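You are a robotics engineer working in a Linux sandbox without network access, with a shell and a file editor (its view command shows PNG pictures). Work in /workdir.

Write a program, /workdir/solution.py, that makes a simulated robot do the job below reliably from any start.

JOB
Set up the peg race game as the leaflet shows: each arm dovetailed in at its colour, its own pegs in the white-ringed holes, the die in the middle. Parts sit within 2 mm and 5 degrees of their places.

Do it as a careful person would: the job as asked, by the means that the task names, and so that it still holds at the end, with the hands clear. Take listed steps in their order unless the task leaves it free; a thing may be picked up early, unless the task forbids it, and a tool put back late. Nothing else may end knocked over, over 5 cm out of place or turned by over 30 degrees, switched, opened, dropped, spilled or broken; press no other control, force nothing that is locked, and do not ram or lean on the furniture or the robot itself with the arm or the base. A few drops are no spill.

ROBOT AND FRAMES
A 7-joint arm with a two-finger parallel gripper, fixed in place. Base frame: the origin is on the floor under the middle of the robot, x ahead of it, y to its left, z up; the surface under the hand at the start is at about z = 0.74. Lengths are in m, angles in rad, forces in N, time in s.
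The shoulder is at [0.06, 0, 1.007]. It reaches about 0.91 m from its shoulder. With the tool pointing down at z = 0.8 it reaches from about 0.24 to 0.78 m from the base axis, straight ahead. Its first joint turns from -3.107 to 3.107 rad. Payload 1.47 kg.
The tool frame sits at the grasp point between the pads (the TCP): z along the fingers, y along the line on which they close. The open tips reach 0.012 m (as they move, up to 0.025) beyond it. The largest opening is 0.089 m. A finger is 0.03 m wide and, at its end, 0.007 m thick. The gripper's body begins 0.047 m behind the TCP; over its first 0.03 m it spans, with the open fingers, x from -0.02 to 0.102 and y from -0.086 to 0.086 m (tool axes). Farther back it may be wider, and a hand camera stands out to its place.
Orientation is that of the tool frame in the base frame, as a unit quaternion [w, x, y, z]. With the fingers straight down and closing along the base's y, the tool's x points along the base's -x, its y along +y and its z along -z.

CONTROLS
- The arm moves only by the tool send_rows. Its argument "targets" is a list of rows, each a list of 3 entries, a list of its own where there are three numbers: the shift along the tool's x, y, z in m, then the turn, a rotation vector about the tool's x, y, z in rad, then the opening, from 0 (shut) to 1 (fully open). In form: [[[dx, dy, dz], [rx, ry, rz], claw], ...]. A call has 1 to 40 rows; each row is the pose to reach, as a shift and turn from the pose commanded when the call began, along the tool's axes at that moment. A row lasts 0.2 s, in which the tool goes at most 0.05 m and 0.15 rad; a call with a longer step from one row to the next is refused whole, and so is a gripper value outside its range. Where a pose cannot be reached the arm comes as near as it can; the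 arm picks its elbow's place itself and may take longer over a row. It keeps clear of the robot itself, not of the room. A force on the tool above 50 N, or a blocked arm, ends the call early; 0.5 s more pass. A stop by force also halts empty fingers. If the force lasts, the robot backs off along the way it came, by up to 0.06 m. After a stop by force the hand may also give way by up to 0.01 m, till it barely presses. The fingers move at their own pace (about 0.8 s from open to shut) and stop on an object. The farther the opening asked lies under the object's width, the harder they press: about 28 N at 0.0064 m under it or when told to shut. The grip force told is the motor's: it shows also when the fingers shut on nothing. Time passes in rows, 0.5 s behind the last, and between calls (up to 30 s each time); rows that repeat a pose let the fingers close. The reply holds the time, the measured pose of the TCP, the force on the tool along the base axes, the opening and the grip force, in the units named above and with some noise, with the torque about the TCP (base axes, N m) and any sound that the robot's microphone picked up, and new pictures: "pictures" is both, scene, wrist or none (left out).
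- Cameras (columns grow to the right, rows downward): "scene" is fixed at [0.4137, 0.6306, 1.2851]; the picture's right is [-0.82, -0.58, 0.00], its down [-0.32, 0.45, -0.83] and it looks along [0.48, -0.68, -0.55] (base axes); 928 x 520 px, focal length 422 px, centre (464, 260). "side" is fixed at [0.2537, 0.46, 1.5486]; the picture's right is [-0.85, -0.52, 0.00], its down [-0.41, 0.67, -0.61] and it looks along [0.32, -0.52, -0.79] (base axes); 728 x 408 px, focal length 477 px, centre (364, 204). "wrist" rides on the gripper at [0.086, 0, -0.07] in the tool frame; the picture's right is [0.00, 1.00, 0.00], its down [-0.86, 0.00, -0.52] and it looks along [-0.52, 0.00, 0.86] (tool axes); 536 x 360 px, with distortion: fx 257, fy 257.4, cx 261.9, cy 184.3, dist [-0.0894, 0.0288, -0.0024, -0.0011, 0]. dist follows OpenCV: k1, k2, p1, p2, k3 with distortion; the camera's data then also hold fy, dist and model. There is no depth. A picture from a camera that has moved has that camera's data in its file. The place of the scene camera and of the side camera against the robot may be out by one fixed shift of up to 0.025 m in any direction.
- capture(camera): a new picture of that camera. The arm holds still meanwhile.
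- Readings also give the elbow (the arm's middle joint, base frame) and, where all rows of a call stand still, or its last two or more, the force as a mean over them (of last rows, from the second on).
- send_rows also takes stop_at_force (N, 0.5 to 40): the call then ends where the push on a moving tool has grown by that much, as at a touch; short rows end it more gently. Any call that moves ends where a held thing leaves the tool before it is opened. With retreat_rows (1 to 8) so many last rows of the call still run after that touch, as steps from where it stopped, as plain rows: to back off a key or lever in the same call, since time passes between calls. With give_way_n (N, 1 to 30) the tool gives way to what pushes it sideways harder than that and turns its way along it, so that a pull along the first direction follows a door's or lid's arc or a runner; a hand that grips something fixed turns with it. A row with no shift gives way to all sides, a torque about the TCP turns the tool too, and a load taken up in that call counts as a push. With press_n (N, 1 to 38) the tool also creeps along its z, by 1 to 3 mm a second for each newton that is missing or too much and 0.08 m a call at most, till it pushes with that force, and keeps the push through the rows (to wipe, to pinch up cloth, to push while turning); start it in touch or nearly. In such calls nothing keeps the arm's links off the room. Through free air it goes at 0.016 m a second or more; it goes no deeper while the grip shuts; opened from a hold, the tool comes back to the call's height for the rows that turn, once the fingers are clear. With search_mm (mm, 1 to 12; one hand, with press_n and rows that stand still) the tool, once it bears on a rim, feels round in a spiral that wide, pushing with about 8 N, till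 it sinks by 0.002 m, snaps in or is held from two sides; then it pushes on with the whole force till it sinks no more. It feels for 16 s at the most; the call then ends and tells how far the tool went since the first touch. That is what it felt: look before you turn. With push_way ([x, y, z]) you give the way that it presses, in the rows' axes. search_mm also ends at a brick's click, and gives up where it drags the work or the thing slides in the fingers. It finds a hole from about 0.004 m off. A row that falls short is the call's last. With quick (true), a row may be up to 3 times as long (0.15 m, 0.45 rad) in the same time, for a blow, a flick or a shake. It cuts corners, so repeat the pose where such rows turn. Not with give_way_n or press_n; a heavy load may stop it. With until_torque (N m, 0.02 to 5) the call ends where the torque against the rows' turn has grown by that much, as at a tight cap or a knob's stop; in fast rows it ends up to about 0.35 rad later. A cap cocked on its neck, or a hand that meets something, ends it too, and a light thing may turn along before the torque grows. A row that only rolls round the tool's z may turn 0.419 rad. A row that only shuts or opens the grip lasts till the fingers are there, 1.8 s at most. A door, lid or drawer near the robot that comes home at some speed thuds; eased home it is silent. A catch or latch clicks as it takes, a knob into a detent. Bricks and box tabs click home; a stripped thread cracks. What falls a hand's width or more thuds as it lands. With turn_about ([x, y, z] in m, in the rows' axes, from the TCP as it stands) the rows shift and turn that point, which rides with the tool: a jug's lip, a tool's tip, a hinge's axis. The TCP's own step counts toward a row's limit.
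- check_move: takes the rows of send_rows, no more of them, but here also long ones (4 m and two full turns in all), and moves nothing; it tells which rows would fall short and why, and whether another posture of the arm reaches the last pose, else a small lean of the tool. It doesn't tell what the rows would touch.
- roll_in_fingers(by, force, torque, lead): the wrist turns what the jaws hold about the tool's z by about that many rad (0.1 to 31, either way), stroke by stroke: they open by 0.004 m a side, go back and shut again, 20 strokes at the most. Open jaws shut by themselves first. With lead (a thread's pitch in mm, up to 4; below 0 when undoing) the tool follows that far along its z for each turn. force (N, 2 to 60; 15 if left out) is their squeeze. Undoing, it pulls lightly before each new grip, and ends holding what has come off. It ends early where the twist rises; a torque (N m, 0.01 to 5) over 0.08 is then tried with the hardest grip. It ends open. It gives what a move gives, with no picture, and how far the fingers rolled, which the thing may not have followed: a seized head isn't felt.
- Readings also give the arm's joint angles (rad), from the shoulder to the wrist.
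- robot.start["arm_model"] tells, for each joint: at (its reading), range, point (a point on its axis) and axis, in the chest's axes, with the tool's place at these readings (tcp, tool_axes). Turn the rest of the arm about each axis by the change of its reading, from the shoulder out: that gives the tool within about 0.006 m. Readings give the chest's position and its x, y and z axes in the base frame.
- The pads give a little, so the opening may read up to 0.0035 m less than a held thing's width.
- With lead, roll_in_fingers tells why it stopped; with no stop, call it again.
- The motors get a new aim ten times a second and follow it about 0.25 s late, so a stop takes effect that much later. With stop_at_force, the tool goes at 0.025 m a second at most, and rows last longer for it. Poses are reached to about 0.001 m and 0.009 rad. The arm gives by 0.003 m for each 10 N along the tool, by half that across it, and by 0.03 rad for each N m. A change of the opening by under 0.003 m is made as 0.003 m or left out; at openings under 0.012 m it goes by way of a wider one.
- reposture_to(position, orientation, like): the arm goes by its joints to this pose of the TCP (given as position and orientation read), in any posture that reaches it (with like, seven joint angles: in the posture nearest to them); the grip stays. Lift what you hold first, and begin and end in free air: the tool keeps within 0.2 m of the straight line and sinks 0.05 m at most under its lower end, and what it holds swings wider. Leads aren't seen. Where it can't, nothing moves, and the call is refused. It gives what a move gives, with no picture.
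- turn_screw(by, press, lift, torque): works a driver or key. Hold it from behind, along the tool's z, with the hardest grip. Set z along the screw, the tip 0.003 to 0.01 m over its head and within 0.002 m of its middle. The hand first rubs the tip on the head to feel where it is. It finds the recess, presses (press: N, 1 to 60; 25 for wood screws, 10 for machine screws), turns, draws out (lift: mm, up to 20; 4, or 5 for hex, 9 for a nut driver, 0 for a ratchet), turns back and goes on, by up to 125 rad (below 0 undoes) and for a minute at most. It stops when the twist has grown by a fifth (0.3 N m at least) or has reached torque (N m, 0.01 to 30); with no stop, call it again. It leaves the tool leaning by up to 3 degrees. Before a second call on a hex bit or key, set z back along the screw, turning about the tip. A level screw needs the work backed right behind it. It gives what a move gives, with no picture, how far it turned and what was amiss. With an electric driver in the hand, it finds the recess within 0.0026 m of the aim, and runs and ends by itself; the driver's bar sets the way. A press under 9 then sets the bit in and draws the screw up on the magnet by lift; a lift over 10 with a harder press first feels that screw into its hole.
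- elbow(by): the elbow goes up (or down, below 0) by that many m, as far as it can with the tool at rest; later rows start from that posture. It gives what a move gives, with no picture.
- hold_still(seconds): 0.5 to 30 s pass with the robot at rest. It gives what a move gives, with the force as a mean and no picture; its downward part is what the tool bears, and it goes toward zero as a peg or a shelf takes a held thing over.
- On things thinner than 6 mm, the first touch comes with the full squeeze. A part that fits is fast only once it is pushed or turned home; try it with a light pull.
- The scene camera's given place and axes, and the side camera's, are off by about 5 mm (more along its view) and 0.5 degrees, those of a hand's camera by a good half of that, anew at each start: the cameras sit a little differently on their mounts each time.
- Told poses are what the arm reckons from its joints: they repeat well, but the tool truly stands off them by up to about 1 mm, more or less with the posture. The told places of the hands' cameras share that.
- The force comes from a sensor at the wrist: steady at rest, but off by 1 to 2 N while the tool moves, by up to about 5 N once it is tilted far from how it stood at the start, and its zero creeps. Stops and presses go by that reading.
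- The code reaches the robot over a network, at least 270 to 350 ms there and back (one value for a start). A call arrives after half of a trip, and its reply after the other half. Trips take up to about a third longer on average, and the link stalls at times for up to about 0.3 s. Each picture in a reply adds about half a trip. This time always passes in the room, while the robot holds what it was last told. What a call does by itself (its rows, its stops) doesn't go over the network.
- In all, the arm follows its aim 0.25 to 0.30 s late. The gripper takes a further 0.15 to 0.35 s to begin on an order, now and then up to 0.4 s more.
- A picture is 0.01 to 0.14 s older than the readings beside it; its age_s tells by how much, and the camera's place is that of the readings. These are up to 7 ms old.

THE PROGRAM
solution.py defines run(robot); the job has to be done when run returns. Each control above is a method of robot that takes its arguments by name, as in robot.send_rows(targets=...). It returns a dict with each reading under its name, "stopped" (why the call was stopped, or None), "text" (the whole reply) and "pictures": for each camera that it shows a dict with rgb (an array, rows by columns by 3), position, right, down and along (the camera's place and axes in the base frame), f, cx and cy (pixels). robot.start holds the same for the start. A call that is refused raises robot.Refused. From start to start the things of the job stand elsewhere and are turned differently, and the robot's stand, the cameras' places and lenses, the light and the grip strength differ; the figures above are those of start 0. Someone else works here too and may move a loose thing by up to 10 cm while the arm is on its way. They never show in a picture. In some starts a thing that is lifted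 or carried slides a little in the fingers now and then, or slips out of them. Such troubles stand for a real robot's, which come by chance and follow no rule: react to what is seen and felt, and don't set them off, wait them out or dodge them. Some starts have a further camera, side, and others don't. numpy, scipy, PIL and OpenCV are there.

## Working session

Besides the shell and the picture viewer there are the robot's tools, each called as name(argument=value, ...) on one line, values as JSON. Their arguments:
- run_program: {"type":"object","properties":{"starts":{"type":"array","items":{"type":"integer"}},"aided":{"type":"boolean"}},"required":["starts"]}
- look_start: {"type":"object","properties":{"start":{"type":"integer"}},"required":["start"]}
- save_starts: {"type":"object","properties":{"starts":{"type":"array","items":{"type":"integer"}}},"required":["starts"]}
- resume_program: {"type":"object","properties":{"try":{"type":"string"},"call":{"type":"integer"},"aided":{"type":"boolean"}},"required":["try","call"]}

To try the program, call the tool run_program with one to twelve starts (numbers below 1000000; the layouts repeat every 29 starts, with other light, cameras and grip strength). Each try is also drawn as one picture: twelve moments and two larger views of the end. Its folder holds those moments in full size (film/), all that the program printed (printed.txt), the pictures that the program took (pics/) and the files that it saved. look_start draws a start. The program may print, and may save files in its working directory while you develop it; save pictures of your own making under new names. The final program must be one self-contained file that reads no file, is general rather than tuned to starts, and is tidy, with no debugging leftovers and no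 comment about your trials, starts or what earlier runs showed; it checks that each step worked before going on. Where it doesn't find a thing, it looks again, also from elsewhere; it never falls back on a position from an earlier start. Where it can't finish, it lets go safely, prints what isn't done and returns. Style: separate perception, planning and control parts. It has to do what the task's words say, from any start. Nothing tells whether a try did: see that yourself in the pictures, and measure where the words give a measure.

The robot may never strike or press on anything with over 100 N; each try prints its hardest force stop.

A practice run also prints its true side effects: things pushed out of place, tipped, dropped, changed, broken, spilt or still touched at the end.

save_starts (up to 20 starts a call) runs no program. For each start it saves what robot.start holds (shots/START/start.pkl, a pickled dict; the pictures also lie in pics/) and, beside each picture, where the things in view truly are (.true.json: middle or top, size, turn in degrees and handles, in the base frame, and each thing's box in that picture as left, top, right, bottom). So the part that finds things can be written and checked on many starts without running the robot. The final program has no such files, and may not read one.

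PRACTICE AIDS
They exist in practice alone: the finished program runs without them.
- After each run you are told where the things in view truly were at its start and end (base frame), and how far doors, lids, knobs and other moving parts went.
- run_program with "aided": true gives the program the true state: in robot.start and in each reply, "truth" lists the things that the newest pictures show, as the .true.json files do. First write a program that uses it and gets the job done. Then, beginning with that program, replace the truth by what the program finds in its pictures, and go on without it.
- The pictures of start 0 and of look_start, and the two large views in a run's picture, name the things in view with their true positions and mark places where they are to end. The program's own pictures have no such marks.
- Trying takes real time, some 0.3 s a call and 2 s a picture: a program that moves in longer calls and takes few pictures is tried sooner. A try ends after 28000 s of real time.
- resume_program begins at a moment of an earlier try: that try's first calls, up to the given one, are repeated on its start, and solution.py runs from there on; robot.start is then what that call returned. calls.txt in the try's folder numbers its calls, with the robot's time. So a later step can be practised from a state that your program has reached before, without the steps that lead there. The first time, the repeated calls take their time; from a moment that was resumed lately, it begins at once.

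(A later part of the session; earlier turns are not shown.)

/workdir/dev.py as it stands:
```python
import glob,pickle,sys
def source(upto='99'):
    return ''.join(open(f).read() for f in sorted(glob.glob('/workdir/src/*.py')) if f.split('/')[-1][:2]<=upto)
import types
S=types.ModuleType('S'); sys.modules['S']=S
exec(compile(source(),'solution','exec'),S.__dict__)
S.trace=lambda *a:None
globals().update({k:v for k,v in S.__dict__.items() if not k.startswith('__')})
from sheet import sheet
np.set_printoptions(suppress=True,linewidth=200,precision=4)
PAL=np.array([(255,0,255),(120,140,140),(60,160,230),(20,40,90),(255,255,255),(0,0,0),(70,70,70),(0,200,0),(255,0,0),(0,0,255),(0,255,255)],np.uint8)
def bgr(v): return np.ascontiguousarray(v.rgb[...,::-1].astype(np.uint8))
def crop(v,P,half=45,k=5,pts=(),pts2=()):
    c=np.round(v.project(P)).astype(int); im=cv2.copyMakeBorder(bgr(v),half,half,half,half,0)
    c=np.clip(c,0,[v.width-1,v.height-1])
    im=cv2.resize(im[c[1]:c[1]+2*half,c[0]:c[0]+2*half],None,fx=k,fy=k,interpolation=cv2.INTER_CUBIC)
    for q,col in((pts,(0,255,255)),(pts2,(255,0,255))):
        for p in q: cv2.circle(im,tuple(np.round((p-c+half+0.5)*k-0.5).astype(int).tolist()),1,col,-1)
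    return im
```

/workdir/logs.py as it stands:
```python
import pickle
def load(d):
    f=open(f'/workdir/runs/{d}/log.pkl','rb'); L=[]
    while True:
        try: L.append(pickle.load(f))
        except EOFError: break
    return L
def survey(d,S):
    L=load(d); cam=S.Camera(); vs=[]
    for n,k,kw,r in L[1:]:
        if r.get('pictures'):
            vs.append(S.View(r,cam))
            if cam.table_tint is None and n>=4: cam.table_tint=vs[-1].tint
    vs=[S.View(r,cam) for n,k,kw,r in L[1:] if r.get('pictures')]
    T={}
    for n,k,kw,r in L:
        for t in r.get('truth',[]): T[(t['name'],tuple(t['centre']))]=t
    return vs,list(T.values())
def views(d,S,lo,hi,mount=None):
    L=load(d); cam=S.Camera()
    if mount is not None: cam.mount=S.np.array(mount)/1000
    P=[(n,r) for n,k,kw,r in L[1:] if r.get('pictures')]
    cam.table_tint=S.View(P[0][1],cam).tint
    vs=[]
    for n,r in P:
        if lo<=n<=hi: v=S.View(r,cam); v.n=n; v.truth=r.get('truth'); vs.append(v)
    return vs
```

run_program(starts=[88,73,74,75,76,77,78,79,80,81,82,83], aided=true)

```text
start 88: the program ran to its end; ended at 744 s after 325 calls; force stops 0; side effects: none; picture: runs/016_start88/film.png
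truly, at the start (base frame, m): game hub middle [0.558, 0.155, 0.749], turned -107.0 degrees; game arm middle [0.415, 0.184, 0.749], turned -93.0 degrees; game arm middle [0.502, -0.239, 0.749], turned 165.0 degrees; game arm middle [0.596, 0.013, 0.749], turned 68.0 degrees; game arm middle [0.508, 0.446, 0.749], turned -179.0 degrees; game peg middle [0.632, 0.507, 0.759], turned -83.0 degrees; game peg middle [0.617, 0.466, 0.759], turned -41.0 degrees; game peg middle [0.668, 0.236, 0.759], turned 149.0 degrees; game peg middle [0.86, 0.228, 0.759], turned 133.0 degrees; game peg middle [0.567, -0.183, 0.759], turned 16.0 degrees; game peg middle [0.564, -0.132, 0.747], turned 89.0 degrees; game peg middle [0.73, -0.095, 0.759], turned -21.0 degrees; game peg middle [0.564, -0.239, 0.759], turned -5.0 degrees; game die middle [0.591, -0.368, 0.749], turned -134.0 degrees; peg block middle [0.645, 0.36, 0.749], turned -90.0 degrees
truly, at the end (base frame, m): game hub middle [0.421, 0.001, 0.749], turned -131.0 degrees; game arm middle [0.359, 0.054, 0.749], turned 50.0 degrees; game arm middle [0.368, -0.06, 0.749], turned 140.0 degrees; game arm middle [0.465, -0.181, 0.749], turned 104.0 degrees; game arm middle [0.508, 0.446, 0.749], turned -179.0 degrees; game peg middle [0.632, 0.507, 0.759], turned -83.0 degrees; game peg middle [0.617, 0.466, 0.759], turned -41.0 degrees; game peg middle [0.668, 0.236, 0.759], turned 149.0 degrees; game peg middle [0.567, -0.183, 0.759], turned 16.0 degrees; game peg middle [0.564, -0.132, 0.747], turned 89.0 degrees; game peg middle [0.73, -0.095, 0.759], turned -21.0 degrees; game peg middle [0.564, -0.239, 0.759], turned -5.0 degrees; game die middle [0.591, -0.368, 0.749], turned -134.0 degrees; peg block middle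 [0.634, -0.148, 0.749], turned -84.0 degrees
Looking again: the green arm slipped out of the fingers.
Looking again: the hub is not where it was.
Looking again: the hub is not where it was.
Looking again: the hub is not where it was.
Looking again: the hub is not where it was.
Looking again: the hub is not where it was.
Looking again: the green arm slipped out of the fingers.
Not done: green arm not in its place; blue arm not in its place; green peg not in its place; green peg not in its place; blue peg not in its place; blue peg not in its place; red peg not in its place; red peg not in its place; yellow peg not in its place; yellow peg not in its place; die not in its place

start 73: the program ran to its end; ended at 726 s after 381 calls; force stops 0; side effects: none; picture: runs/016_start73/film.png
truly, at the start (base frame, m): game hub middle [0.442, 0.121, 0.749], turned 28.0 degrees; game arm middle [0.495, 0.249, 0.749], turned 118.0 degrees; game arm middle [0.484, -0.205, 0.749], turned -83.0 degrees; game arm middle [0.379, -0.003, 0.749], turned 96.0 degrees; game arm middle [0.45, 0.438, 0.749], turned 100.0 degrees; game peg middle [0.765, 0.264, 0.759], turned -98.0 degrees; game peg middle [0.742, 0.38, 0.759], turned -151.0 degrees; game peg middle [0.696, 0.311, 0.759], turned -174.0 degrees; game peg middle [0.86, 0.253, 0.759], turned -78.0 degrees; game peg middle [0.483, 0.018, 0.759], turned -80.0 degrees; game peg middle [0.686, -0.011, 0.759], turned 32.0 degrees; game peg middle [0.609, -0.05, 0.759], turned -80.0 degrees; game peg middle [0.564, -0.119, 0.759], turned -106.0 degrees; game die middle [0.59, -0.274, 0.749], turned -115.0 degrees; peg block middle [0.645, 0.36, 0.749], turned -90.0 degrees
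truly, at the end (base frame, m): game hub middle [0.349, -0.333, 0.749], turned -90.0 degrees; game arm middle [0.268, -0.332, 0.749], turned 90.0 degrees; game arm middle [0.349, -0.415, 0.749], turned 180.0 degrees; game arm middle [0.431, -0.333, 0.749], turned -90.0 degrees; game arm middle [0.35, -0.251, 0.749], turned 0.0 degrees; game peg middle [0.47, -0.348, 0.764], turned 173.0 degrees; game peg middle [0.228, -0.315, 0.764], turned 74.0 degrees; game peg middle [0.332, -0.455, 0.764], turned 163.0 degrees; game peg middle [0.228, -0.348, 0.764], turned -170.0 degrees; game peg middle [0.334, -0.211, 0.764], turned -81.0 degrees; game peg middle [0.47, -0.315, 0.764], turned -103.0 degrees; game peg middle [0.365, -0.454, 0.764], turned -152.0 degrees; game die middle [0.35, -0.333, 0.759], turned -180.0 degrees
Not done: blue peg not in its place

start 74: the program ran to its end; ended at 619 s after 339 calls; force stops 0; side effects: none; picture: runs/016_start74/film.png
truly, at the start (base frame, m): game hub middle [0.64, -0.066, 0.749], turned -66.0 degrees; game arm middle [0.509, 0.123, 0.749], turned -101.0 degrees; game arm middle [0.519, -0.333, 0.749], turned -126.0 degrees; game arm middle [0.47, -0.14, 0.749], turned -81.0 degrees; game arm middle [0.545, 0.321, 0.749], turned -143.0 degrees; game peg middle [0.7, 0.265, 0.759], turned 128.0 degrees; game peg middle [0.519, 0.215, 0.759], turned 77.0 degrees; game peg middle [0.716, 0.228, 0.759], turned 126.0 degrees; game peg middle [0.643, 0.069, 0.759], turned 82.0 degrees; game peg middle [0.727, -0.095, 0.759], turned -35.0 degrees; game peg middle [0.633, -0.256, 0.764], turned -89.0 degrees; game peg middle [0.786, -0.359, 0.759], turned -136.0 degrees; game peg middle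 [0.582, -0.413, 0.759], turned -96.0 degrees; game die middle [0.429, -0.452, 0.749], turned -113.0 degrees; peg block middle [0.634, -0.274, 0.749], turned -89.0 degrees
truly, at the end (base frame, m): game hub middle [0.34, 0.307, 0.749], turned -39.0 degrees; game arm middle [0.289, 0.243, 0.749], turned 141.0 degrees; game arm middle [0.404, 0.255, 0.749], turned -129.0 degrees; game arm middle [0.392, 0.37, 0.749], turned -40.0 degrees; game arm middle [0.277, 0.358, 0.749], turned 51.0 degrees; game peg middle [0.405, 0.411, 0.764], turned 156.0 degrees; game peg middle [0.277, 0.201, 0.764], turned 106.0 degrees; game peg middle [0.423, 0.217, 0.764], turned 154.0 degrees; game peg middle [0.257, 0.395, 0.764], turned 156.0 degrees; game peg middle [0.251, 0.222, 0.764], turned 173.0 degrees; game peg middle [0.236, 0.37, 0.764], turned -15.0 degrees; game peg middle [0.431, 0.39, 0.764], turned -154.0 degrees; game peg middle [0.444, 0.242, 0.764], turned -23.0 degrees; game die middle [0.34, 0.307, 0.759], turned -39.0 degrees; peg block middle [0.645, 0.21, 0.749], turned -90.0 degrees; rusty bearing middle [0.485, 0.55, 0.747], turned -90.0 degrees
The game is set up.

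start 75: the program ran to its end; ended at 759 s after 408 calls; force stops 0; side effects: none; picture: runs/016_start75/film.png
truly, at the start (base frame, m): game hub middle [0.549, -0.036, 0.749], turned -85.0 degrees; game arm middle [0.648, 0.1, 0.749], turned 75.0 degrees; game arm middle [0.464, -0.317, 0.749], turned 91.0 degrees; game arm middle [0.391, -0.135, 0.749], turned -164.0 degrees; game arm middle [0.383, 0.226, 0.749], turned -171.0 degrees; game peg middle [0.531, 0.355, 0.747], turned -88.0 degrees; game peg middle [0.681, 0.196, 0.759], turned -138.0 degrees; game peg middle [0.542, 0.186, 0.759], turned 79.0 degrees; game peg middle [0.638, 0.193, 0.759], turned 101.0 degrees; game peg middle [0.59, -0.279, 0.759], turned -51.0 degrees; game peg middle [0.695, -0.13, 0.759], turned -111.0 degrees; game peg middle [0.705, -0.322, 0.759], turned 154.0 degrees; game peg middle [0.778, -0.287, 0.759], turned -64.0 degrees; game die middle [0.584, -0.406, 0.749], turned -136.0 degrees; peg block middle [0.645, -0.28, 0.749], turned -90.0 degrees
truly, at the end (base frame, m): game hub middle [0.551, -0.036, 0.749], turned -85.0 degrees; game arm middle [0.47, -0.043, 0.749], turned 95.0 degrees; game arm middle [0.558, -0.118, 0.749], turned -176.0 degrees; game arm middle [0.632, -0.029, 0.749], turned -85.0 degrees; game arm middle [0.544, 0.045, 0.749], turned 5.0 degrees; game peg middle [0.67, -0.009, 0.764], turned 120.0 degrees; game peg middle [0.431, -0.062, 0.764], turned 138.0 degrees; game peg middle [0.544, -0.159, 0.764], turned 38.0 degrees; game peg middle [0.556, 0.086, 0.764], turned 84.0 degrees; game peg middle [0.428, -0.029, 0.764], turned -24.0 degrees; game peg middle [0.524, 0.084, 0.764], turned -61.0 degrees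; game peg middle [0.674, -0.042, 0.764], turned -178.0 degrees; game peg middle [0.577, -0.156, 0.764], turned -61.0 degrees; game die middle [0.551, -0.036, 0.759], turned -85.0 degrees; peg block middle [0.645, -0.28, 0.749], turned -90.0 degrees
Looking again: the blue arm slipped out of the fingers.
Looking again: the yellow arm slipped out of the fingers.
The game is set up.

start 76: the program ran to its end; ended at 761 s after 410 calls; force stops 0; side effects: none; picture: runs/016_start76/film.png
truly, at the start (base frame, m): game hub middle [0.548, 0.009, 0.749], turned -49.0 degrees; game arm middle [0.441, 0.162, 0.749], turned -62.0 degrees; game arm middle [0.454, -0.331, 0.749], turned -88.0 degrees; game arm middle [0.501, -0.128, 0.749], turned -27.0 degrees; game arm middle [0.432, 0.332, 0.749], turned -81.0 degrees; game peg middle [0.54, 0.382, 0.759], turned -11.0 degrees; game peg middle [0.699, 0.26, 0.759], turned -134.0 degrees; game peg middle [0.572, 0.264, 0.759], turned 145.0 degrees; game peg middle [0.503, 0.253, 0.759], turned -115.0 degrees; game peg middle [0.631, -0.159, 0.759], turned 42.0 degrees; game peg middle [0.764, -0.218, 0.759], turned -166.0 degrees; game peg middle [0.707, -0.275, 0.759], turned 19.0 degrees; game peg middle [0.756, -0.325, 0.759], turned -98.0 degrees; game die middle [0.541, -0.315, 0.749], turned 150.0 degrees
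truly, at the end (base frame, m): game hub middle [0.482, 0.024, 0.749], turned -121.0 degrees; game arm middle [0.411, 0.065, 0.749], turned 60.0 degrees; game arm middle [0.441, -0.046, 0.749], turned 149.0 degrees; game arm middle [0.552, -0.018, 0.749], turned -121.0 degrees; game arm middle [0.524, 0.094, 0.749], turned -31.0 degrees; game peg middle [0.594, -0.024, 0.764], turned -42.0 degrees; game peg middle [0.368, 0.071, 0.764], turned -97.0 degrees; game peg middle [0.406, -0.072, 0.764], turned -38.0 degrees; game peg middle [0.529, 0.137, 0.764], turned -123.0 degrees; game peg middle [0.385, 0.1, 0.764], turned 80.0 degrees; game peg middle [0.558, 0.12, 0.764], turned 163.0 degrees; game peg middle [0.578, -0.052, 0.764], turned 101.0 degrees; game peg middle [0.434, -0.089, 0.764], turned -154.0 degrees; game die middle [0.482, 0.025, 0.759], turned 149.0 degrees; peg block middle [0.645, -0.28, 0.749], turned -90.0 degrees
Looking again: the yellow arm slipped out of the fingers.
Looking again: the yellow peg slipped out of the fingers.
The game is set up.

start 77: the program ran to its end; ended at 3149 s after 1745 calls; force stops 0; side effects: none; picture: runs/016_start77/film.png
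truly, at the start (base frame, m): game hub middle [0.643, -0.415, 0.749], turned -107.0 degrees; game arm middle [0.42, -0.215, 0.749], turned -76.0 degrees; game arm middle [0.23, -0.538, 0.749], turned -130.0 degrees; game arm middle [0.498, -0.437, 0.749], turned -119.0 degrees; game arm middle [0.599, -0.171, 0.749], turned 27.0 degrees; game peg middle [0.699, -0.15, 0.759], turned 93.0 degrees; game peg middle [0.748, -0.122, 0.759], turned 3.0 degrees; game peg middle [0.651, -0.283, 0.759], turned -36.0 degrees; game peg middle [0.788, -0.337, 0.759], turned -30.0 degrees; game peg middle [0.505, -0.538, 0.759], turned 43.0 degrees; game peg middle [0.459, -0.514, 0.759], turned 107.0 degrees; game peg middle [0.33, -0.596, 0.759], turned 126.0 degrees; game peg middle [0.466, -0.733, 0.747], turned -134.0 degrees; game die middle [0.256, -0.627, 0.749], turned 25.0 degrees
truly, at the end (base frame, m): game hub middle [0.301, -0.351, 0.749], turned -169.0 degrees; game arm middle [0.286, -0.271, 0.749], turned 11.0 degrees; game arm middle [0.222, -0.366, 0.749], turned 100.0 degrees; game arm middle [0.316, -0.43, 0.749], turned -170.0 degrees; game arm middle [0.381, -0.336, 0.749], turned -79.0 degrees; game peg middle [0.339, -0.466, 0.764], turned -57.0 degrees; game peg middle [0.262, -0.235, 0.764], turned -144.0 degrees; game peg middle [0.186, -0.389, 0.764], turned -115.0 degrees; game peg middle [0.559, -0.171, 0.759], turned 83.0 degrees; game peg middle [0.294, -0.229, 0.764], turned 98.0 degrees; game peg middle [0.575, -0.012, 0.759], turned -101.0 degrees; game peg middle [0.307, -0.472, 0.764], turned 143.0 degrees; game peg middle [0.179, -0.357, 0.764], turned 102.0 degrees; game die middle [0.053, -0.55, 0.749], turned -135.0 degrees
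Looking again: the green peg slipped out of the fingers.
Looking again: the blue peg slipped out of the fingers.
Looking again: the blue peg slipped out of the fingers.
Looking again: the yellow peg is not where it was.
Not done: blue peg not in its place; blue peg not in its place; die not in its place

start 78: the program ran to its end; ended at 638 s after 346 calls; force stops 0; side effects: none; picture: runs/016_start78/film.png
truly, at the start (base frame, m): game hub middle [0.502, 0.201, 0.749], turned 73.0 degrees; game arm middle [0.553, 0.335, 0.749], turned -143.0 degrees; game arm middle [0.528, -0.158, 0.749], turned -107.0 degrees; game arm middle [0.433, 0.003, 0.749], turned -102.0 degrees; game arm middle [0.466, 0.454, 0.749], turned -103.0 degrees; game peg middle [0.74, 0.284, 0.759], turned -26.0 degrees; game peg middle [0.577, 0.437, 0.747], turned 80.0 degrees; game peg middle [0.704, 0.36, 0.759], turned 52.0 degrees; game peg middle [0.661, 0.305, 0.759], turned 63.0 degrees; game peg middle [0.692, 0.028, 0.759], turned 156.0 degrees; game peg middle [0.714, -0.035, 0.759], turned 155.0 degrees; game peg middle [0.728, 0.0, 0.759], turned 111.0 degrees; game peg middle [0.645, -0.184, 0.764], turned -90.0 degrees; game die middle [0.495, -0.258, 0.749], turned 8.0 degrees; peg block middle [0.645, -0.13, 0.749], turned -90.0 degrees; peg block middle [0.645, 0.41, 0.749], turned -90.0 degrees
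truly, at the end (base frame, m): game hub middle [0.377, 0.238, 0.749], turned 79.0 degrees; game arm middle [0.457, 0.223, 0.749], turned -101.0 degrees; game arm middle [0.392, 0.319, 0.749], turned -11.0 degrees; game arm middle [0.297, 0.254, 0.749], turned 79.0 degrees; game arm middle [0.362, 0.158, 0.749], turned 170.0 degrees; game peg middle [0.255, 0.245, 0.764], turned 76.0 degrees; game peg middle [0.493, 0.198, 0.764], turned -130.0 degrees; game peg middle [0.383, 0.361, 0.764], turned 19.0 degrees; game peg middle [0.339, 0.122, 0.764], turned -15.0 degrees; game peg middle [0.5, 0.23, 0.764], turned -171.0 degrees; game peg middle [0.371, 0.116, 0.764], turned 99.0 degrees; game peg middle [0.26, 0.277, 0.764], turned 168.0 degrees; game peg middle [0.415, 0.355, 0.764], turned -33.0 degrees; game die middle [0.377, 0.238, 0.759], turned 79.0 degrees; peg block middle [0.645, 0.41, 0.749], turned -90.0 degrees
The game is set up.

start 79: the program ran to its end; ended at 650 s after 349 calls; force stops 0; side effects: none; picture: runs/016_start79/film.png
truly, at the start (base frame, m): game hub middle [0.632, 0.073, 0.749], turned 136.0 degrees; game arm middle [0.373, 0.051, 0.749], turned -6.0 degrees; game arm middle [0.535, -0.336, 0.749], turned -19.0 degrees; game arm middle [0.532, -0.185, 0.749], turned 66.0 degrees; game arm middle [0.516, 0.225, 0.749], turned 21.0 degrees; game peg middle [0.74, 0.195, 0.759], turned -87.0 degrees; game peg middle [0.588, 0.213, 0.759], turned -115.0 degrees; game peg middle [0.589, 0.258, 0.759], turned -157.0 degrees; game peg middle [0.63, 0.201, 0.759], turned -42.0 degrees; game peg middle [0.661, -0.071, 0.759], turned -80.0 degrees; game peg middle [0.582, -0.235, 0.747], turned 90.0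 degrees; game peg middle [0.606, -0.315, 0.759], turned -52.0 degrees; game peg middle [0.713, -0.316, 0.759], turned 58.0 degrees; game die middle [0.403, -0.272, 0.749], turned -122.0 degrees; peg block middle [0.645, -0.23, 0.749], turned -90.0 degrees
truly, at the end (base frame, m): game hub middle [0.341, 0.305, 0.749], turned 120.0 degrees; game arm middle [0.411, 0.346, 0.749], turned -60.0 degrees; game arm middle [0.3, 0.375, 0.749], turned 31.0 degrees; game arm middle [0.27, 0.263, 0.749], turned 121.0 degrees; game arm middle [0.382, 0.235, 0.749], turned -150.0 degrees; game peg middle [0.244, 0.229, 0.764], turned 34.0 degrees; game peg middle [0.437, 0.381, 0.764], turned -84.0 degrees; game peg middle [0.293, 0.418, 0.764], turned -126.0 degrees; game peg middle [0.417, 0.208, 0.764], turned -34.0 degrees; game peg middle [0.454, 0.352, 0.764], turned 41.0 degrees; game peg middle [0.388, 0.192, 0.764], turned 177.0 degrees; game peg middle [0.227, 0.257, 0.764], turned 23.0 degrees; game peg middle [0.265, 0.401, 0.764], turned -159.0 degrees; game die middle [0.341, 0.305, 0.759], turned -60.0 degrees; peg block middle [0.645, 0.31, 0.749], turned -90.0 degrees
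The game is set up.

start 80: the program ran to its end; ended at 681 s after 387 calls; force stops 0; side effects: none; picture: runs/016_start80/film.png
truly, at the start (base frame, m): game hub middle [0.448, 0.012, 0.749], turned -117.0 degrees; game arm middle [0.614, 0.145, 0.749], turned 118.0 degrees; game arm middle [0.513, -0.257, 0.749], turned 86.0 degrees; game arm middle [0.619, -0.066, 0.749], turned -149.0 degrees; game arm middle [0.493, 0.239, 0.749], turned -15.0 degrees; game peg middle [0.691, 0.399, 0.764], turned -89.0 degrees; game peg middle [0.793, 0.214, 0.759], turned -20.0 degrees; game peg middle [0.648, 0.353, 0.759], turned -56.0 degrees; game peg middle [0.704, 0.126, 0.759], turned 105.0 degrees; game peg middle [0.721, -0.102, 0.759], turned -168.0 degrees; game peg middle [0.64, -0.161, 0.759], turned 87.0 degrees; game peg middle [0.607, -0.202, 0.759], turned -172.0 degrees; game peg middle [0.62, -0.353, 0.759], turned -139.0 degrees; game die middle [0.655, -0.433, 0.749], turned 166.0 degrees; peg block middle [0.692, 0.345, 0.749], turned -89.0 degrees
truly, at the end (base frame, m): game hub middle [0.422, -0.008, 0.749], turned -140.0 degrees; game arm middle [0.369, 0.055, 0.749], turned 40.0 degrees; game arm middle [0.359, -0.06, 0.749], turned 130.0 degrees; game arm middle [0.474, -0.071, 0.749], turned -140.0 degrees; game arm middle [0.484, 0.044, 0.749], turned -51.0 degrees; game peg middle [0.512, -0.091, 0.764], turned -94.0 degrees; game peg middle [0.331, 0.075, 0.764], turned 87.0 degrees; game peg middle [0.318, -0.073, 0.764], turned -127.0 degrees; game peg middle [0.505, 0.082, 0.764], turned 55.0 degrees; game peg middle [0.356, 0.096, 0.764], turned 143.0 degrees; game peg middle [0.526, 0.057,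 0.764], turned 104.0 degrees; game peg middle [0.487, -0.112, 0.764], turned -177.0 degrees; game peg middle [0.339, -0.099, 0.764], turned -32.0 degrees; game die middle [0.423, -0.007, 0.759], turned 130.0 degrees; peg block middle [0.695, -0.23, 0.749], turned -90.0 degrees
Looking again: the hub slipped out of the fingers.
The game is set up.

start 81: the program ran to its end; ended at 643 s after 337 calls; force stops 0; side effects: none; picture: runs/016_start81/film.png
truly, at the start (base frame, m): game hub middle [0.588, 0.057, 0.749], turned -82.0 degrees; game arm middle [0.419, 0.153, 0.749], turned -40.0 degrees; game arm middle [0.483, -0.162, 0.749], turned -114.0 degrees; game arm middle [0.628, -0.086, 0.749], turned 147.0 degrees; game arm middle [0.432, 0.288, 0.749], turned -82.0 degrees; game peg middle [0.818, 0.316, 0.759], turned -97.0 degrees; game peg middle [0.626, 0.16, 0.759], turned -48.0 degrees; game peg middle [0.67, 0.209, 0.759], turned -133.0 degrees; game peg middle [0.68, 0.159, 0.759], turned -149.0 degrees; game peg middle [0.751, -0.214, 0.759], turned -69.0 degrees; game peg middle [0.735, -0.117, 0.759], turned -108.0 degrees; game peg middle [0.628, -0.26, 0.764], turned -85.0 degrees; game peg middle [0.686, -0.226, 0.759], turned -19.0 degrees; game die middle [0.534, -0.25, 0.749], turned -66.0 degrees; peg block middle [0.626, -0.242, 0.749], turned -85.0 degrees
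truly, at the end (base frame, m): game hub middle [0.331, -0.28, 0.749], turned -90.0 degrees; game arm middle [0.249, -0.28, 0.749], turned 90.0 degrees; game arm middle [0.331, -0.362, 0.749], turned -180.0 degrees; game arm middle [0.413, -0.279, 0.749], turned -89.0 degrees; game arm middle [0.33, -0.199, 0.749], turned 0.0 degrees; game peg middle [0.453, -0.261, 0.764], turned 174.0 degrees; game peg middle [0.209, -0.297, 0.764], turned -161.0 degrees; game peg middle [0.348, -0.401, 0.764], turned 92.0 degrees; game peg middle [0.346, -0.159, 0.764], turned 166.0 degrees; game peg middle [0.209, -0.263, 0.764], turned -136.0 degrees; game peg middle [0.313, -0.159, 0.764], turned -39.0 degrees; game peg middle [0.453, -0.295, 0.764], turned -106.0 degrees; game peg middle [0.315, -0.401, 0.764], turned 3.0 degrees; game die middle [0.331, -0.28, 0.759], turned -89.0 degrees; peg block middle [0.626, -0.242, 0.749], turned -85.0 degrees
The game is set up.

start 82: the program ran to its end; ended at 631 s after 356 calls; force stops 0; side effects: none; picture: runs/016_start82/film.png
truly, at the start (base frame, m): game hub middle [0.632, 0.089, 0.749], turned -40.0 degrees; game arm middle [0.444, 0.113, 0.749], turned -40.0 degrees; game arm middle [0.577, -0.177, 0.749], turned 59.0 degrees; game arm middle [0.427, -0.003, 0.749], turned -94.0 degrees; game arm middle [0.509, 0.37, 0.749], turned 147.0 degrees; game peg middle [0.5, 0.457, 0.759], turned 56.0 degrees; game peg middle [0.777, 0.373, 0.759], turned 79.0 degrees; game peg middle [0.595, 0.385, 0.759], turned 169.0 degrees; game peg middle [0.592, 0.345, 0.759], turned -12.0 degrees; game peg middle [0.643, -0.183, 0.747], turned 86.0 degrees; game peg middle [0.688, -0.026, 0.759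], turned 109.0 degrees; game peg middle [0.718, -0.218, 0.764], turned -86.0 degrees; game peg middle [0.72, -0.254, 0.764], turned -86.0 degrees; game die middle [0.506, -0.283, 0.749], turned 10.0 degrees; peg block middle [0.716, -0.2, 0.749], turned -86.0 degrees
truly, at the end (base frame, m): game hub middle [0.346, -0.299, 0.749], turned -130.0 degrees; game arm middle [0.283, -0.247, 0.749], turned 50.0 degrees; game arm middle [0.294, -0.362, 0.749], turned 141.0 degrees; game arm middle [0.408, -0.351, 0.749], turned -130.0 degrees; game arm middle [0.399, -0.237, 0.749], turned -40.0 degrees; game peg middle [0.449, -0.363, 0.764], turned -29.0 degrees; game peg middle [0.242, -0.234, 0.764], turned -50.0 degrees; game peg middle [0.282, -0.403, 0.764], turned 84.0 degrees; game peg middle [0.412, -0.196, 0.764], turned -52.0 degrees; game peg middle [0.263, -0.209, 0.764], turned 35.0 degrees; game peg middle [0.437, -0.217, 0.764], turned 91.0 degrees; game peg middle [0.428, -0.389, 0.764], turned -148.0 degrees; game peg middle [0.256, -0.382, 0.764], turned -125.0 degrees; game die middle [0.346, -0.299, 0.759], turned -40.0 degrees
The game is set up.

start 83: the program ran to its end; ended at 864 s after 441 calls; force stops 0; side effects: none; picture: runs/016_start83/film.png
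truly, at the start (base frame, m): game hub middle [0.533, -0.002, 0.749], turned -145.0 degrees; game arm middle [0.514, 0.135, 0.749], turned -53.0 degrees; game arm middle [0.552, -0.346, 0.749], turned 23.0 degrees; game arm middle [0.336, -0.045, 0.749], turned 92.0 degrees; game arm middle [0.443, 0.274, 0.749], turned -17.0 degrees; game peg middle [0.571, 0.414, 0.759], turned -149.0 degrees; game peg middle [0.571, 0.256, 0.759], turned 118.0 degrees; game peg middle [0.665, 0.203, 0.764], turned -79.0 degrees; game peg middle [0.678, 0.072, 0.759], turned -59.0 degrees; game peg middle [0.646, -0.008, 0.759], turned -113.0 degrees; game peg middle [0.676, -0.272, 0.764], turned -63.0 degrees; game peg middle [0.561, -0.179, 0.759], turned -135.0 degrees; game peg middle [0.709, -0.336, 0.764], turned -63.0 degrees; game die middle [0.336, -0.375, 0.749], turned -114.0 degrees; peg block middle [0.662, 0.22, 0.749], turned -79.0 degrees
truly, at the end (base frame, m): game hub middle [0.388, -0.245, 0.749], turned 110.0 degrees; game arm middle [0.464, -0.216, 0.749], turned -69.0 degrees; game arm middle [0.36, -0.168, 0.749], turned 20.0 degrees; game arm middle [0.311, -0.273, 0.749], turned 110.0 degrees; game arm middle [0.416, -0.321, 0.749], turned -160.0 degrees; game peg middle [0.279, -0.302, 0.764], turned 118.0 degrees; game peg middle [0.495, -0.187, 0.764], turned 71.0 degrees; game peg middle [0.363, -0.125, 0.764], turned -127.0 degrees; game peg middle [0.444, -0.353, 0.764], turned -106.0 degrees; game peg middle [0.507, -0.217, 0.764], turned 178.0 degrees; game peg middle [0.414, -0.364, 0.764], turned -89.0 degrees; game peg middle [0.268, -0.271, 0.764], turned -160.0 degrees; game peg middle [0.331, -0.136, 0.764], turned 159.0 degrees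; game die middle [0.388, -0.245, 0.759], turned -160.0 degrees; peg block middle [0.684, -0.288, 0.749], turned -63.0 degrees
Looking again: the yellow peg is not where it was.
The game is set up.
```

```bash
cd /workdir; cut -c1-330 runs/016_start88/log.txt | head -90
```

```text
6 elbow [-0.76 -0.48 -0.04  2.45  0.    0.99 -0.1 ] [0.2 0.2 0.1] 16.2
12 elbow [ 0.47 -0.5   0.3   2.45  0.16  1.   -0.03] [ 0.7 -0.4 -0.5] 30.7
15 elbow [ 1.08 -0.38  0.43  2.34  0.17  0.97  0.02] [-0.1  0.   0. ] 36.9
29 mount [ 0.05  1.19  0.09  2.38 -7.58 -3.24] 18
29 scene hub 0.558,0.155; green arm 0.588,0.017; blue arm 0.508,0.439; red arm 0.422,0.184; yellow arm 0.500,-0.246; block 0.647,0.360; block 0.636,-0.146; green peg 0.730,-0.093; green peg 0.629,0.508; blue peg_ 0.556,-0.131; blue peg_ 0.874,0.231; red peg 0.567,-0.182; red peg 0.616,0.467; yellow peg 0.668,0.237; yellow peg 0.
30 move hub take -0.5 0.0 put -0.6 0.0 0.0465 0 40
32 elbow [-0.12  0.47 -0.21  1.86 -0.16  0.94  2.16] [-0.4  0.2 -0.4] 87.1
33 locate hub [-0.46 -0.17  0.  ] 1.0
37 grip hub 0.0339 [-0.3   0.33 -0.09]
43 down hub [0.43 0.06 0.  ] [-0.2, 0.1, 0.0] True
47 locate hub [0.62 0.34 0.  ] 1.0
48 move red arm take -0.5 0.0 put 2.3 0.0 0.065 0 40
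50 locate red arm [-0.1   0.29  0.  ] 1.0
54 grip red arm 0.0522 [-0.24  0.19 -0.09]
58 held red arm [-0.26  0.24  0.33] 0.1662 164 0.9318
58 locate hub [ 0.22 -0.22  0.  ] 1.0
62 entry [ 0.37 -0.01 20.14]
63 lead-in [ 0.27  0.19 13.04] False
64 seat [ 0.67 -0.01 -0.46] [-1.5, 0.6, 6.0] False
68 examine red arm True [ 0.06 -0.09 -0.  ] 1.0
69 move yellow arm take 1.8 0.0 put 1.1 0.0 0.065 0 40
71 locate yellow arm [-0.32 -0.06  0.  ] 1.0
75 grip yellow arm 0.0522 [ 0.01 -0.11 -0.09]
78 held yellow arm [0.23 0.07 4.55] 2.1795 175 0.9115
78 locate hub [-0.23 -0.16 -0.  ] 1.0
82 entry [-0.16  0.01 19.95]
83 lead-in [-0.18 -0.06 12.8 ] False
84 seat [-0.1  -0.67 -0.05] [-0.3, 0.1, 0.7] True
88 examine yellow arm True [-0.55  0.42  0.  ] 1.0
89 move green arm take -0.4 0.0 put 2.5 0.0 0.065 0 40
91 locate green arm [ 0.06 -0.31  0.  ] 0.9948
95 grip green arm 0.0522 [-0.11 -0.    0.01]
98 STOP stopped in row 10: the held thing left the tool; the commanded pose is now the measured one
98 SETBACK the green arm slipped out of the fingers
106 elbow [-0.88 -0.42 -0.48  2.36 -0.21  0.99  0.03] [ 0.3  0.3 -0.1] 218.8
112 elbow [ 0.47 -0.5   0.43  2.42  0.23  1.01 -0.07] [ 0.  -0.2 -0.2] 234.4
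114 elbow [ 0.9  -0.42  0.45  2.36  0.19  0.99 -0.01] [ 1.  -0.6 -0.4] 238.3
123 scene hub 0.421,0.002; green arm 0.560,-0.002; blue arm 0.507,0.439; red arm* 0.353,0.060; yellow arm* 0.363,-0.065; block 0.646,0.362; block 0.633,-0.146; green peg 0.730,-0.093; green peg 0.630,0.508; blue peg_ 0.557,-0.131; blue peg 0.857,0.230; red peg 0.616,0.467; red peg 0.567,-0.182; yellow peg 0.564,-0.237; yellow pe
124 move green arm take 0.3 0.0 put 2.6 0.0 0.065 3 36
127 locate green arm [-0.17 -0.51  0.  ] 0.9844
131 grip green arm 0.0522 [-0.2  -0.3   0.21]
134 held green arm [-0.38  0.16 -0.01] 0.2608 158 0.9405
134 locate hub None None
134 SETBACK the hub is not where it was
138 down green arm [ 0.13 -0.02  0.01] [-0.2, 0.1, 0.2] True
150 elbow [ 0.48 -0.5   0.2   2.46  0.1   1.    0.01] [ 0.4 -0.4  0.2] 327.9
153 elbow [ 1.16 -0.36  0.4   2.33  0.15  0.98  0.03] [ 0.2 -0.1  0. ] 334.6
160 scene hub 0.421,0.003; green arm 0.396,-0.304; blue arm 0.508,0.439; red arm* 0.353,0.060; yellow arm* 0.363,-0.065; block 0.647,0.361; block 0.632,-0.148; green peg 0.730,-0.094; green peg 0.629,0.508; blue peg_ 0.557,-0.130; blue peg_ 0.874,0.229; red peg 0.616,0.467; red peg 0.567,-0.182; yellow peg 0.668,0.237; yellow pe
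161 move green arm take -0.1 0.0 put 2.6 0.0 0.065 6 26
163 locate green arm [-0.37 -0.59  0.  ] 1.0
167 grip green arm 0.0522 [ 0.39 -0.14 -0.29]
171 held green arm [-0.06  0.16  0.26] 0.2699 148 0.9867
171 locate hub None None
171 SETBACK the hub is not where it was
175 down green arm [ 0.46  0.21 -0.17] [-0.4, 0.3, 0.4] True
186 elbow [-0.   -0.55  0.21  2.49  0.13  1.02 -0.08] [ 0.  -0.3 -0.1] 414.9
189 elbow [ 0.66 -0.47  0.47  2.39  0.23  1.   -0.05] [ 0.1 -0.1 -0.2] 421.5
191 elbow [ 1.03 -0.38  0.53  2.32  0.21  0.98 -0.02] [ 0.2 -0.2 -0.2] 425.4
198 scene hub 0.421,0.003; green arm 0.401,-0.299; blue arm 0.507,0.439; red arm* 0.353,0.060; yellow arm* 0.363,-0.065; block 0.647,0.361; block 0.636,-0.145; green peg 0.730,-0.093; green peg 0.630,0.508; blue peg_ 0.557,-0.130; blue peg_ 0.875,0.229; red peg 0.616,0.467; red peg 0.567,-0.182; yellow peg 0.668,0.237; yellow pe
199 move green arm take -0.2 -0.25 put 2.6 -0.25 0.065 9 26
201 locate green arm [-0.72 -0.62  0.  ] 1.0
205 grip green arm 0.0522 [-0.32  0.53 -0.42]
209 held green arm [-0.17  0.15 -0.34] 0.177 152 0.9744
209 locate hub None None
209 SETBACK the hub is not where it was
213 down green arm [0.33 0.27 0.29] [-0.2, 0.3, 0.4] True
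224 elbow [ 0.   -0.55  0.21  2.49  0.13  1.01 -0.07] [ 0.1 -0.5  0.3] 505.6
227 elbow [ 0.66 -0.47  0.47  2.4   0.23  1.   -0.05] [ 0.2 -0.2 -0.2] 512.3
229 elbow [ 1.06 -0.38  0.51  2.32  0.2   0.98 -0.01] [-0.5 -0.1  0.2] 516.3
236 scene hub 0.421,0.003; green arm 0.401,-0.299; blue arm 0.507,0.439; red arm* 0.353,0.060; yellow arm* 0.363,-0.065; block 0.647,0.361; block 0.636,-0.147; green peg 0.729,-0.093; green peg 0.629,0.508; blue peg_ 0.557,-0.131; blue peg_ 0.874,0.229; red peg 0.567,-0.182; red peg 0.616,0.467; yellow peg 0.668,0.237; yellow pe
237 move green arm take -0.1 0.0 put 2.6 0.0 0.059 12 26
239 locate green arm [-0.81 -0.57  0.  ] 1.0
243 grip green arm 0.0522 [-0.58  0.04  0.01]
247 held green arm [0.74 0.01 5.68] 4.0296 167 0.9489
247 locate hub None None
247 SETBACK the hub is not where it was
251 down green arm [ 0.22 -0.22 -0.15] [-0.2, 0.0, -0.1] True
262 elbow [ 0.   -0.55  0.2   2.49  0.13  1.02 -0.08] [ 0.1 -0.3 -0.2] 596.6
265 elbow [ 0.66 -0.47  0.46  2.4   0.23  1.   -0.05] [ 0.2  0.  -0.2] 603.2
267 elbow [ 1.03 -0.38  0.53  2.32  0.21  0.98 -0.02] [ 0.2 -0.1 -0.2] 607.2
274 scene hub 0.421,0.003; green arm 0.401,-0.300; blue arm 0.507,0.439; red arm* 0.353,0.060; yellow arm* 0.363,-0.065; block 0.646,0.360; block 0.634,-0.145; green peg 0.730,-0.094; green peg 0.630,0.508; blue peg_ 0.557,-0.131; blue peg 0.858,0.230; red peg 0.616,0.467; red peg 0.567,-0.182; yellow peg 0.668,0.237; yellow peg
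275 move green arm take -0.1 0.0 put 2.6 0.0 0.059 15 26
277 locate green arm [-0.37 -0.53  0.  ] 1.0
281 grip green arm 0.0522 [-0.05 -0.11 -0.29]
285 held green arm [-0.08  0.17  0.15] 0.1274 147 0.9932
285 locate hub None None
285 SETBACK the hub is not where it was
289 down green arm [ 0.49  0.06 -0.1 ] [-0.3, 0.1, -0.2] True
300 elbow [-0.02 -0.55  0.22  2.48  0.14  1.02 -0.08] [ 0.  -0.4  0. ] 686.9
303 elbow [ 0.66 -0.47  0.46  2.4   0.23  1.   -0.05] [0.1 0.1 0. ] 693.6
```

```bash
cd /workdir && grep -E "no move|SETBACK|GONE|untangle|tangled|missing|inspect|press|STOP|REFUSED|None|doubt|lead-in.*True" runs/016_start{73,74,75,76,78,79,80,81,82,83}/log.txt | grep -v " scene " | cut -c1-200 | sed 's#runs/016_start##; s#/log.txt##'
```

```text
73:64 lead-in [ 0.5   0.12 16.2 ] True
73:298 no move blue peg 0
73:298 no move blue peg 0
73:318 no move blue peg 0
73:318 no move blue peg 0
73:345 no move blue peg 0
73:345 no move blue peg 0
73:372 no move blue peg 0
73:372 no move blue peg 0
75:57 STOP stopped in row 15: the held thing left the tool; the commanded pose is now the measured one
75:57 SETBACK the blue arm slipped out of the fingers
75:104 press blue arm 0.9964 [0.1, 0.0, 0.5] True
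75:115 STOP stopped in row 8: the held thing left the tool; the commanded pose is now the measured one
75:115 SETBACK the yellow arm slipped out of the fingers
75:332 press yellow peg 0.8964 [-0.7, -0.3, 0.9] True
75:337 locate green peg None None
75:343 inspect (True, array([0.52, 0.36, 0.75]), 0.8781947442785221)
76:120 STOP stopped in row 12: the held thing left the tool; the commanded pose is now the measured one
76:120 SETBACK the yellow arm slipped out of the fingers
76:194 STOP stopped in row 6: the held thing left the tool; the commanded pose is now the measured one
76:194 SETBACK the yellow peg slipped out of the fingers
76:401 press die 0.1964 [-0.2, -1.5, 1.4] True
80:39 STOP stopped in row 7: the held thing left the tool; the commanded pose is now the measured one
80:39 SETBACK the hub slipped out of the fingers
80:86 press blue arm 0.3964 [-0.2, 0.0, 0.7] True
80:123 lead-in [ 0.29  0.27 16.43] True
80:131 lead-in [ 0.36  0.36 16.51] True
80:137 lead-in [ 0.47 -0.11 16.01] True
80:209 press blue peg 0.3964 [0.0, 0.0, 1.0] True
80:297 press yellow peg 0.5964 [-0.8, 0.0, 1.1] True
80:326 press green peg 0.1964 [-2.0, -0.1, 7.4] False
80:352 tangled 0 [-2.57  0.13  2.22  2.61  0.42  0.98 -2.46]
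80:377 press die 0.4964 [-0.4, 0.3, 0.2] True
83:284 locate yellow peg None None
83:290 inspect (True, array([ 0.71, -0.34,  0.75]), 0.643212155825037)
83:290 no move yellow peg 0
83:290 no move yellow peg 0
83:314 no move yellow peg 0
83:314 no move yellow peg 0
83:345 locate yellow peg None None
83:351 inspect (True, array([ 0.71, -0.34,  0.75]), 0.665645129585972)
83:351 no move yellow peg 0
83:351 no move yellow peg 0
83:383 locate yellow peg None None
83:389 inspect None
83:389 SETBACK the yellow peg is not where it was
```

```bash
cd /workdir && cat t_lab.py; python3 t_lab.py 2 016_start88:134,171
```

```text
import sys
from dev import *
from logs import *
PAL=np.array([[128,0,128],[90,90,90],[120,190,230],[30,60,110],[255,255,255],[0,0,0],[60,0,60],[0,200,0],[255,80,0],[0,0,255],[0,255,255]],np.uint8)
ims=[];lab=[]
for a in sys.argv[2:]:
    d,ns=a.split(':'); ns=list(map(int,ns.split(',')))
    for v in views(d,S,min(ns),max(ns)):
        if v.n in ns:
            ims+= [np.ascontiguousarray(v.rgb[...,::-1].astype(np.uint8)),PAL[v.labels]]; lab+=[d[-7:]+':%d'%v.n,'']
sheet(ims,int(sys.argv[1]),1,'v/a.png',lab)
```

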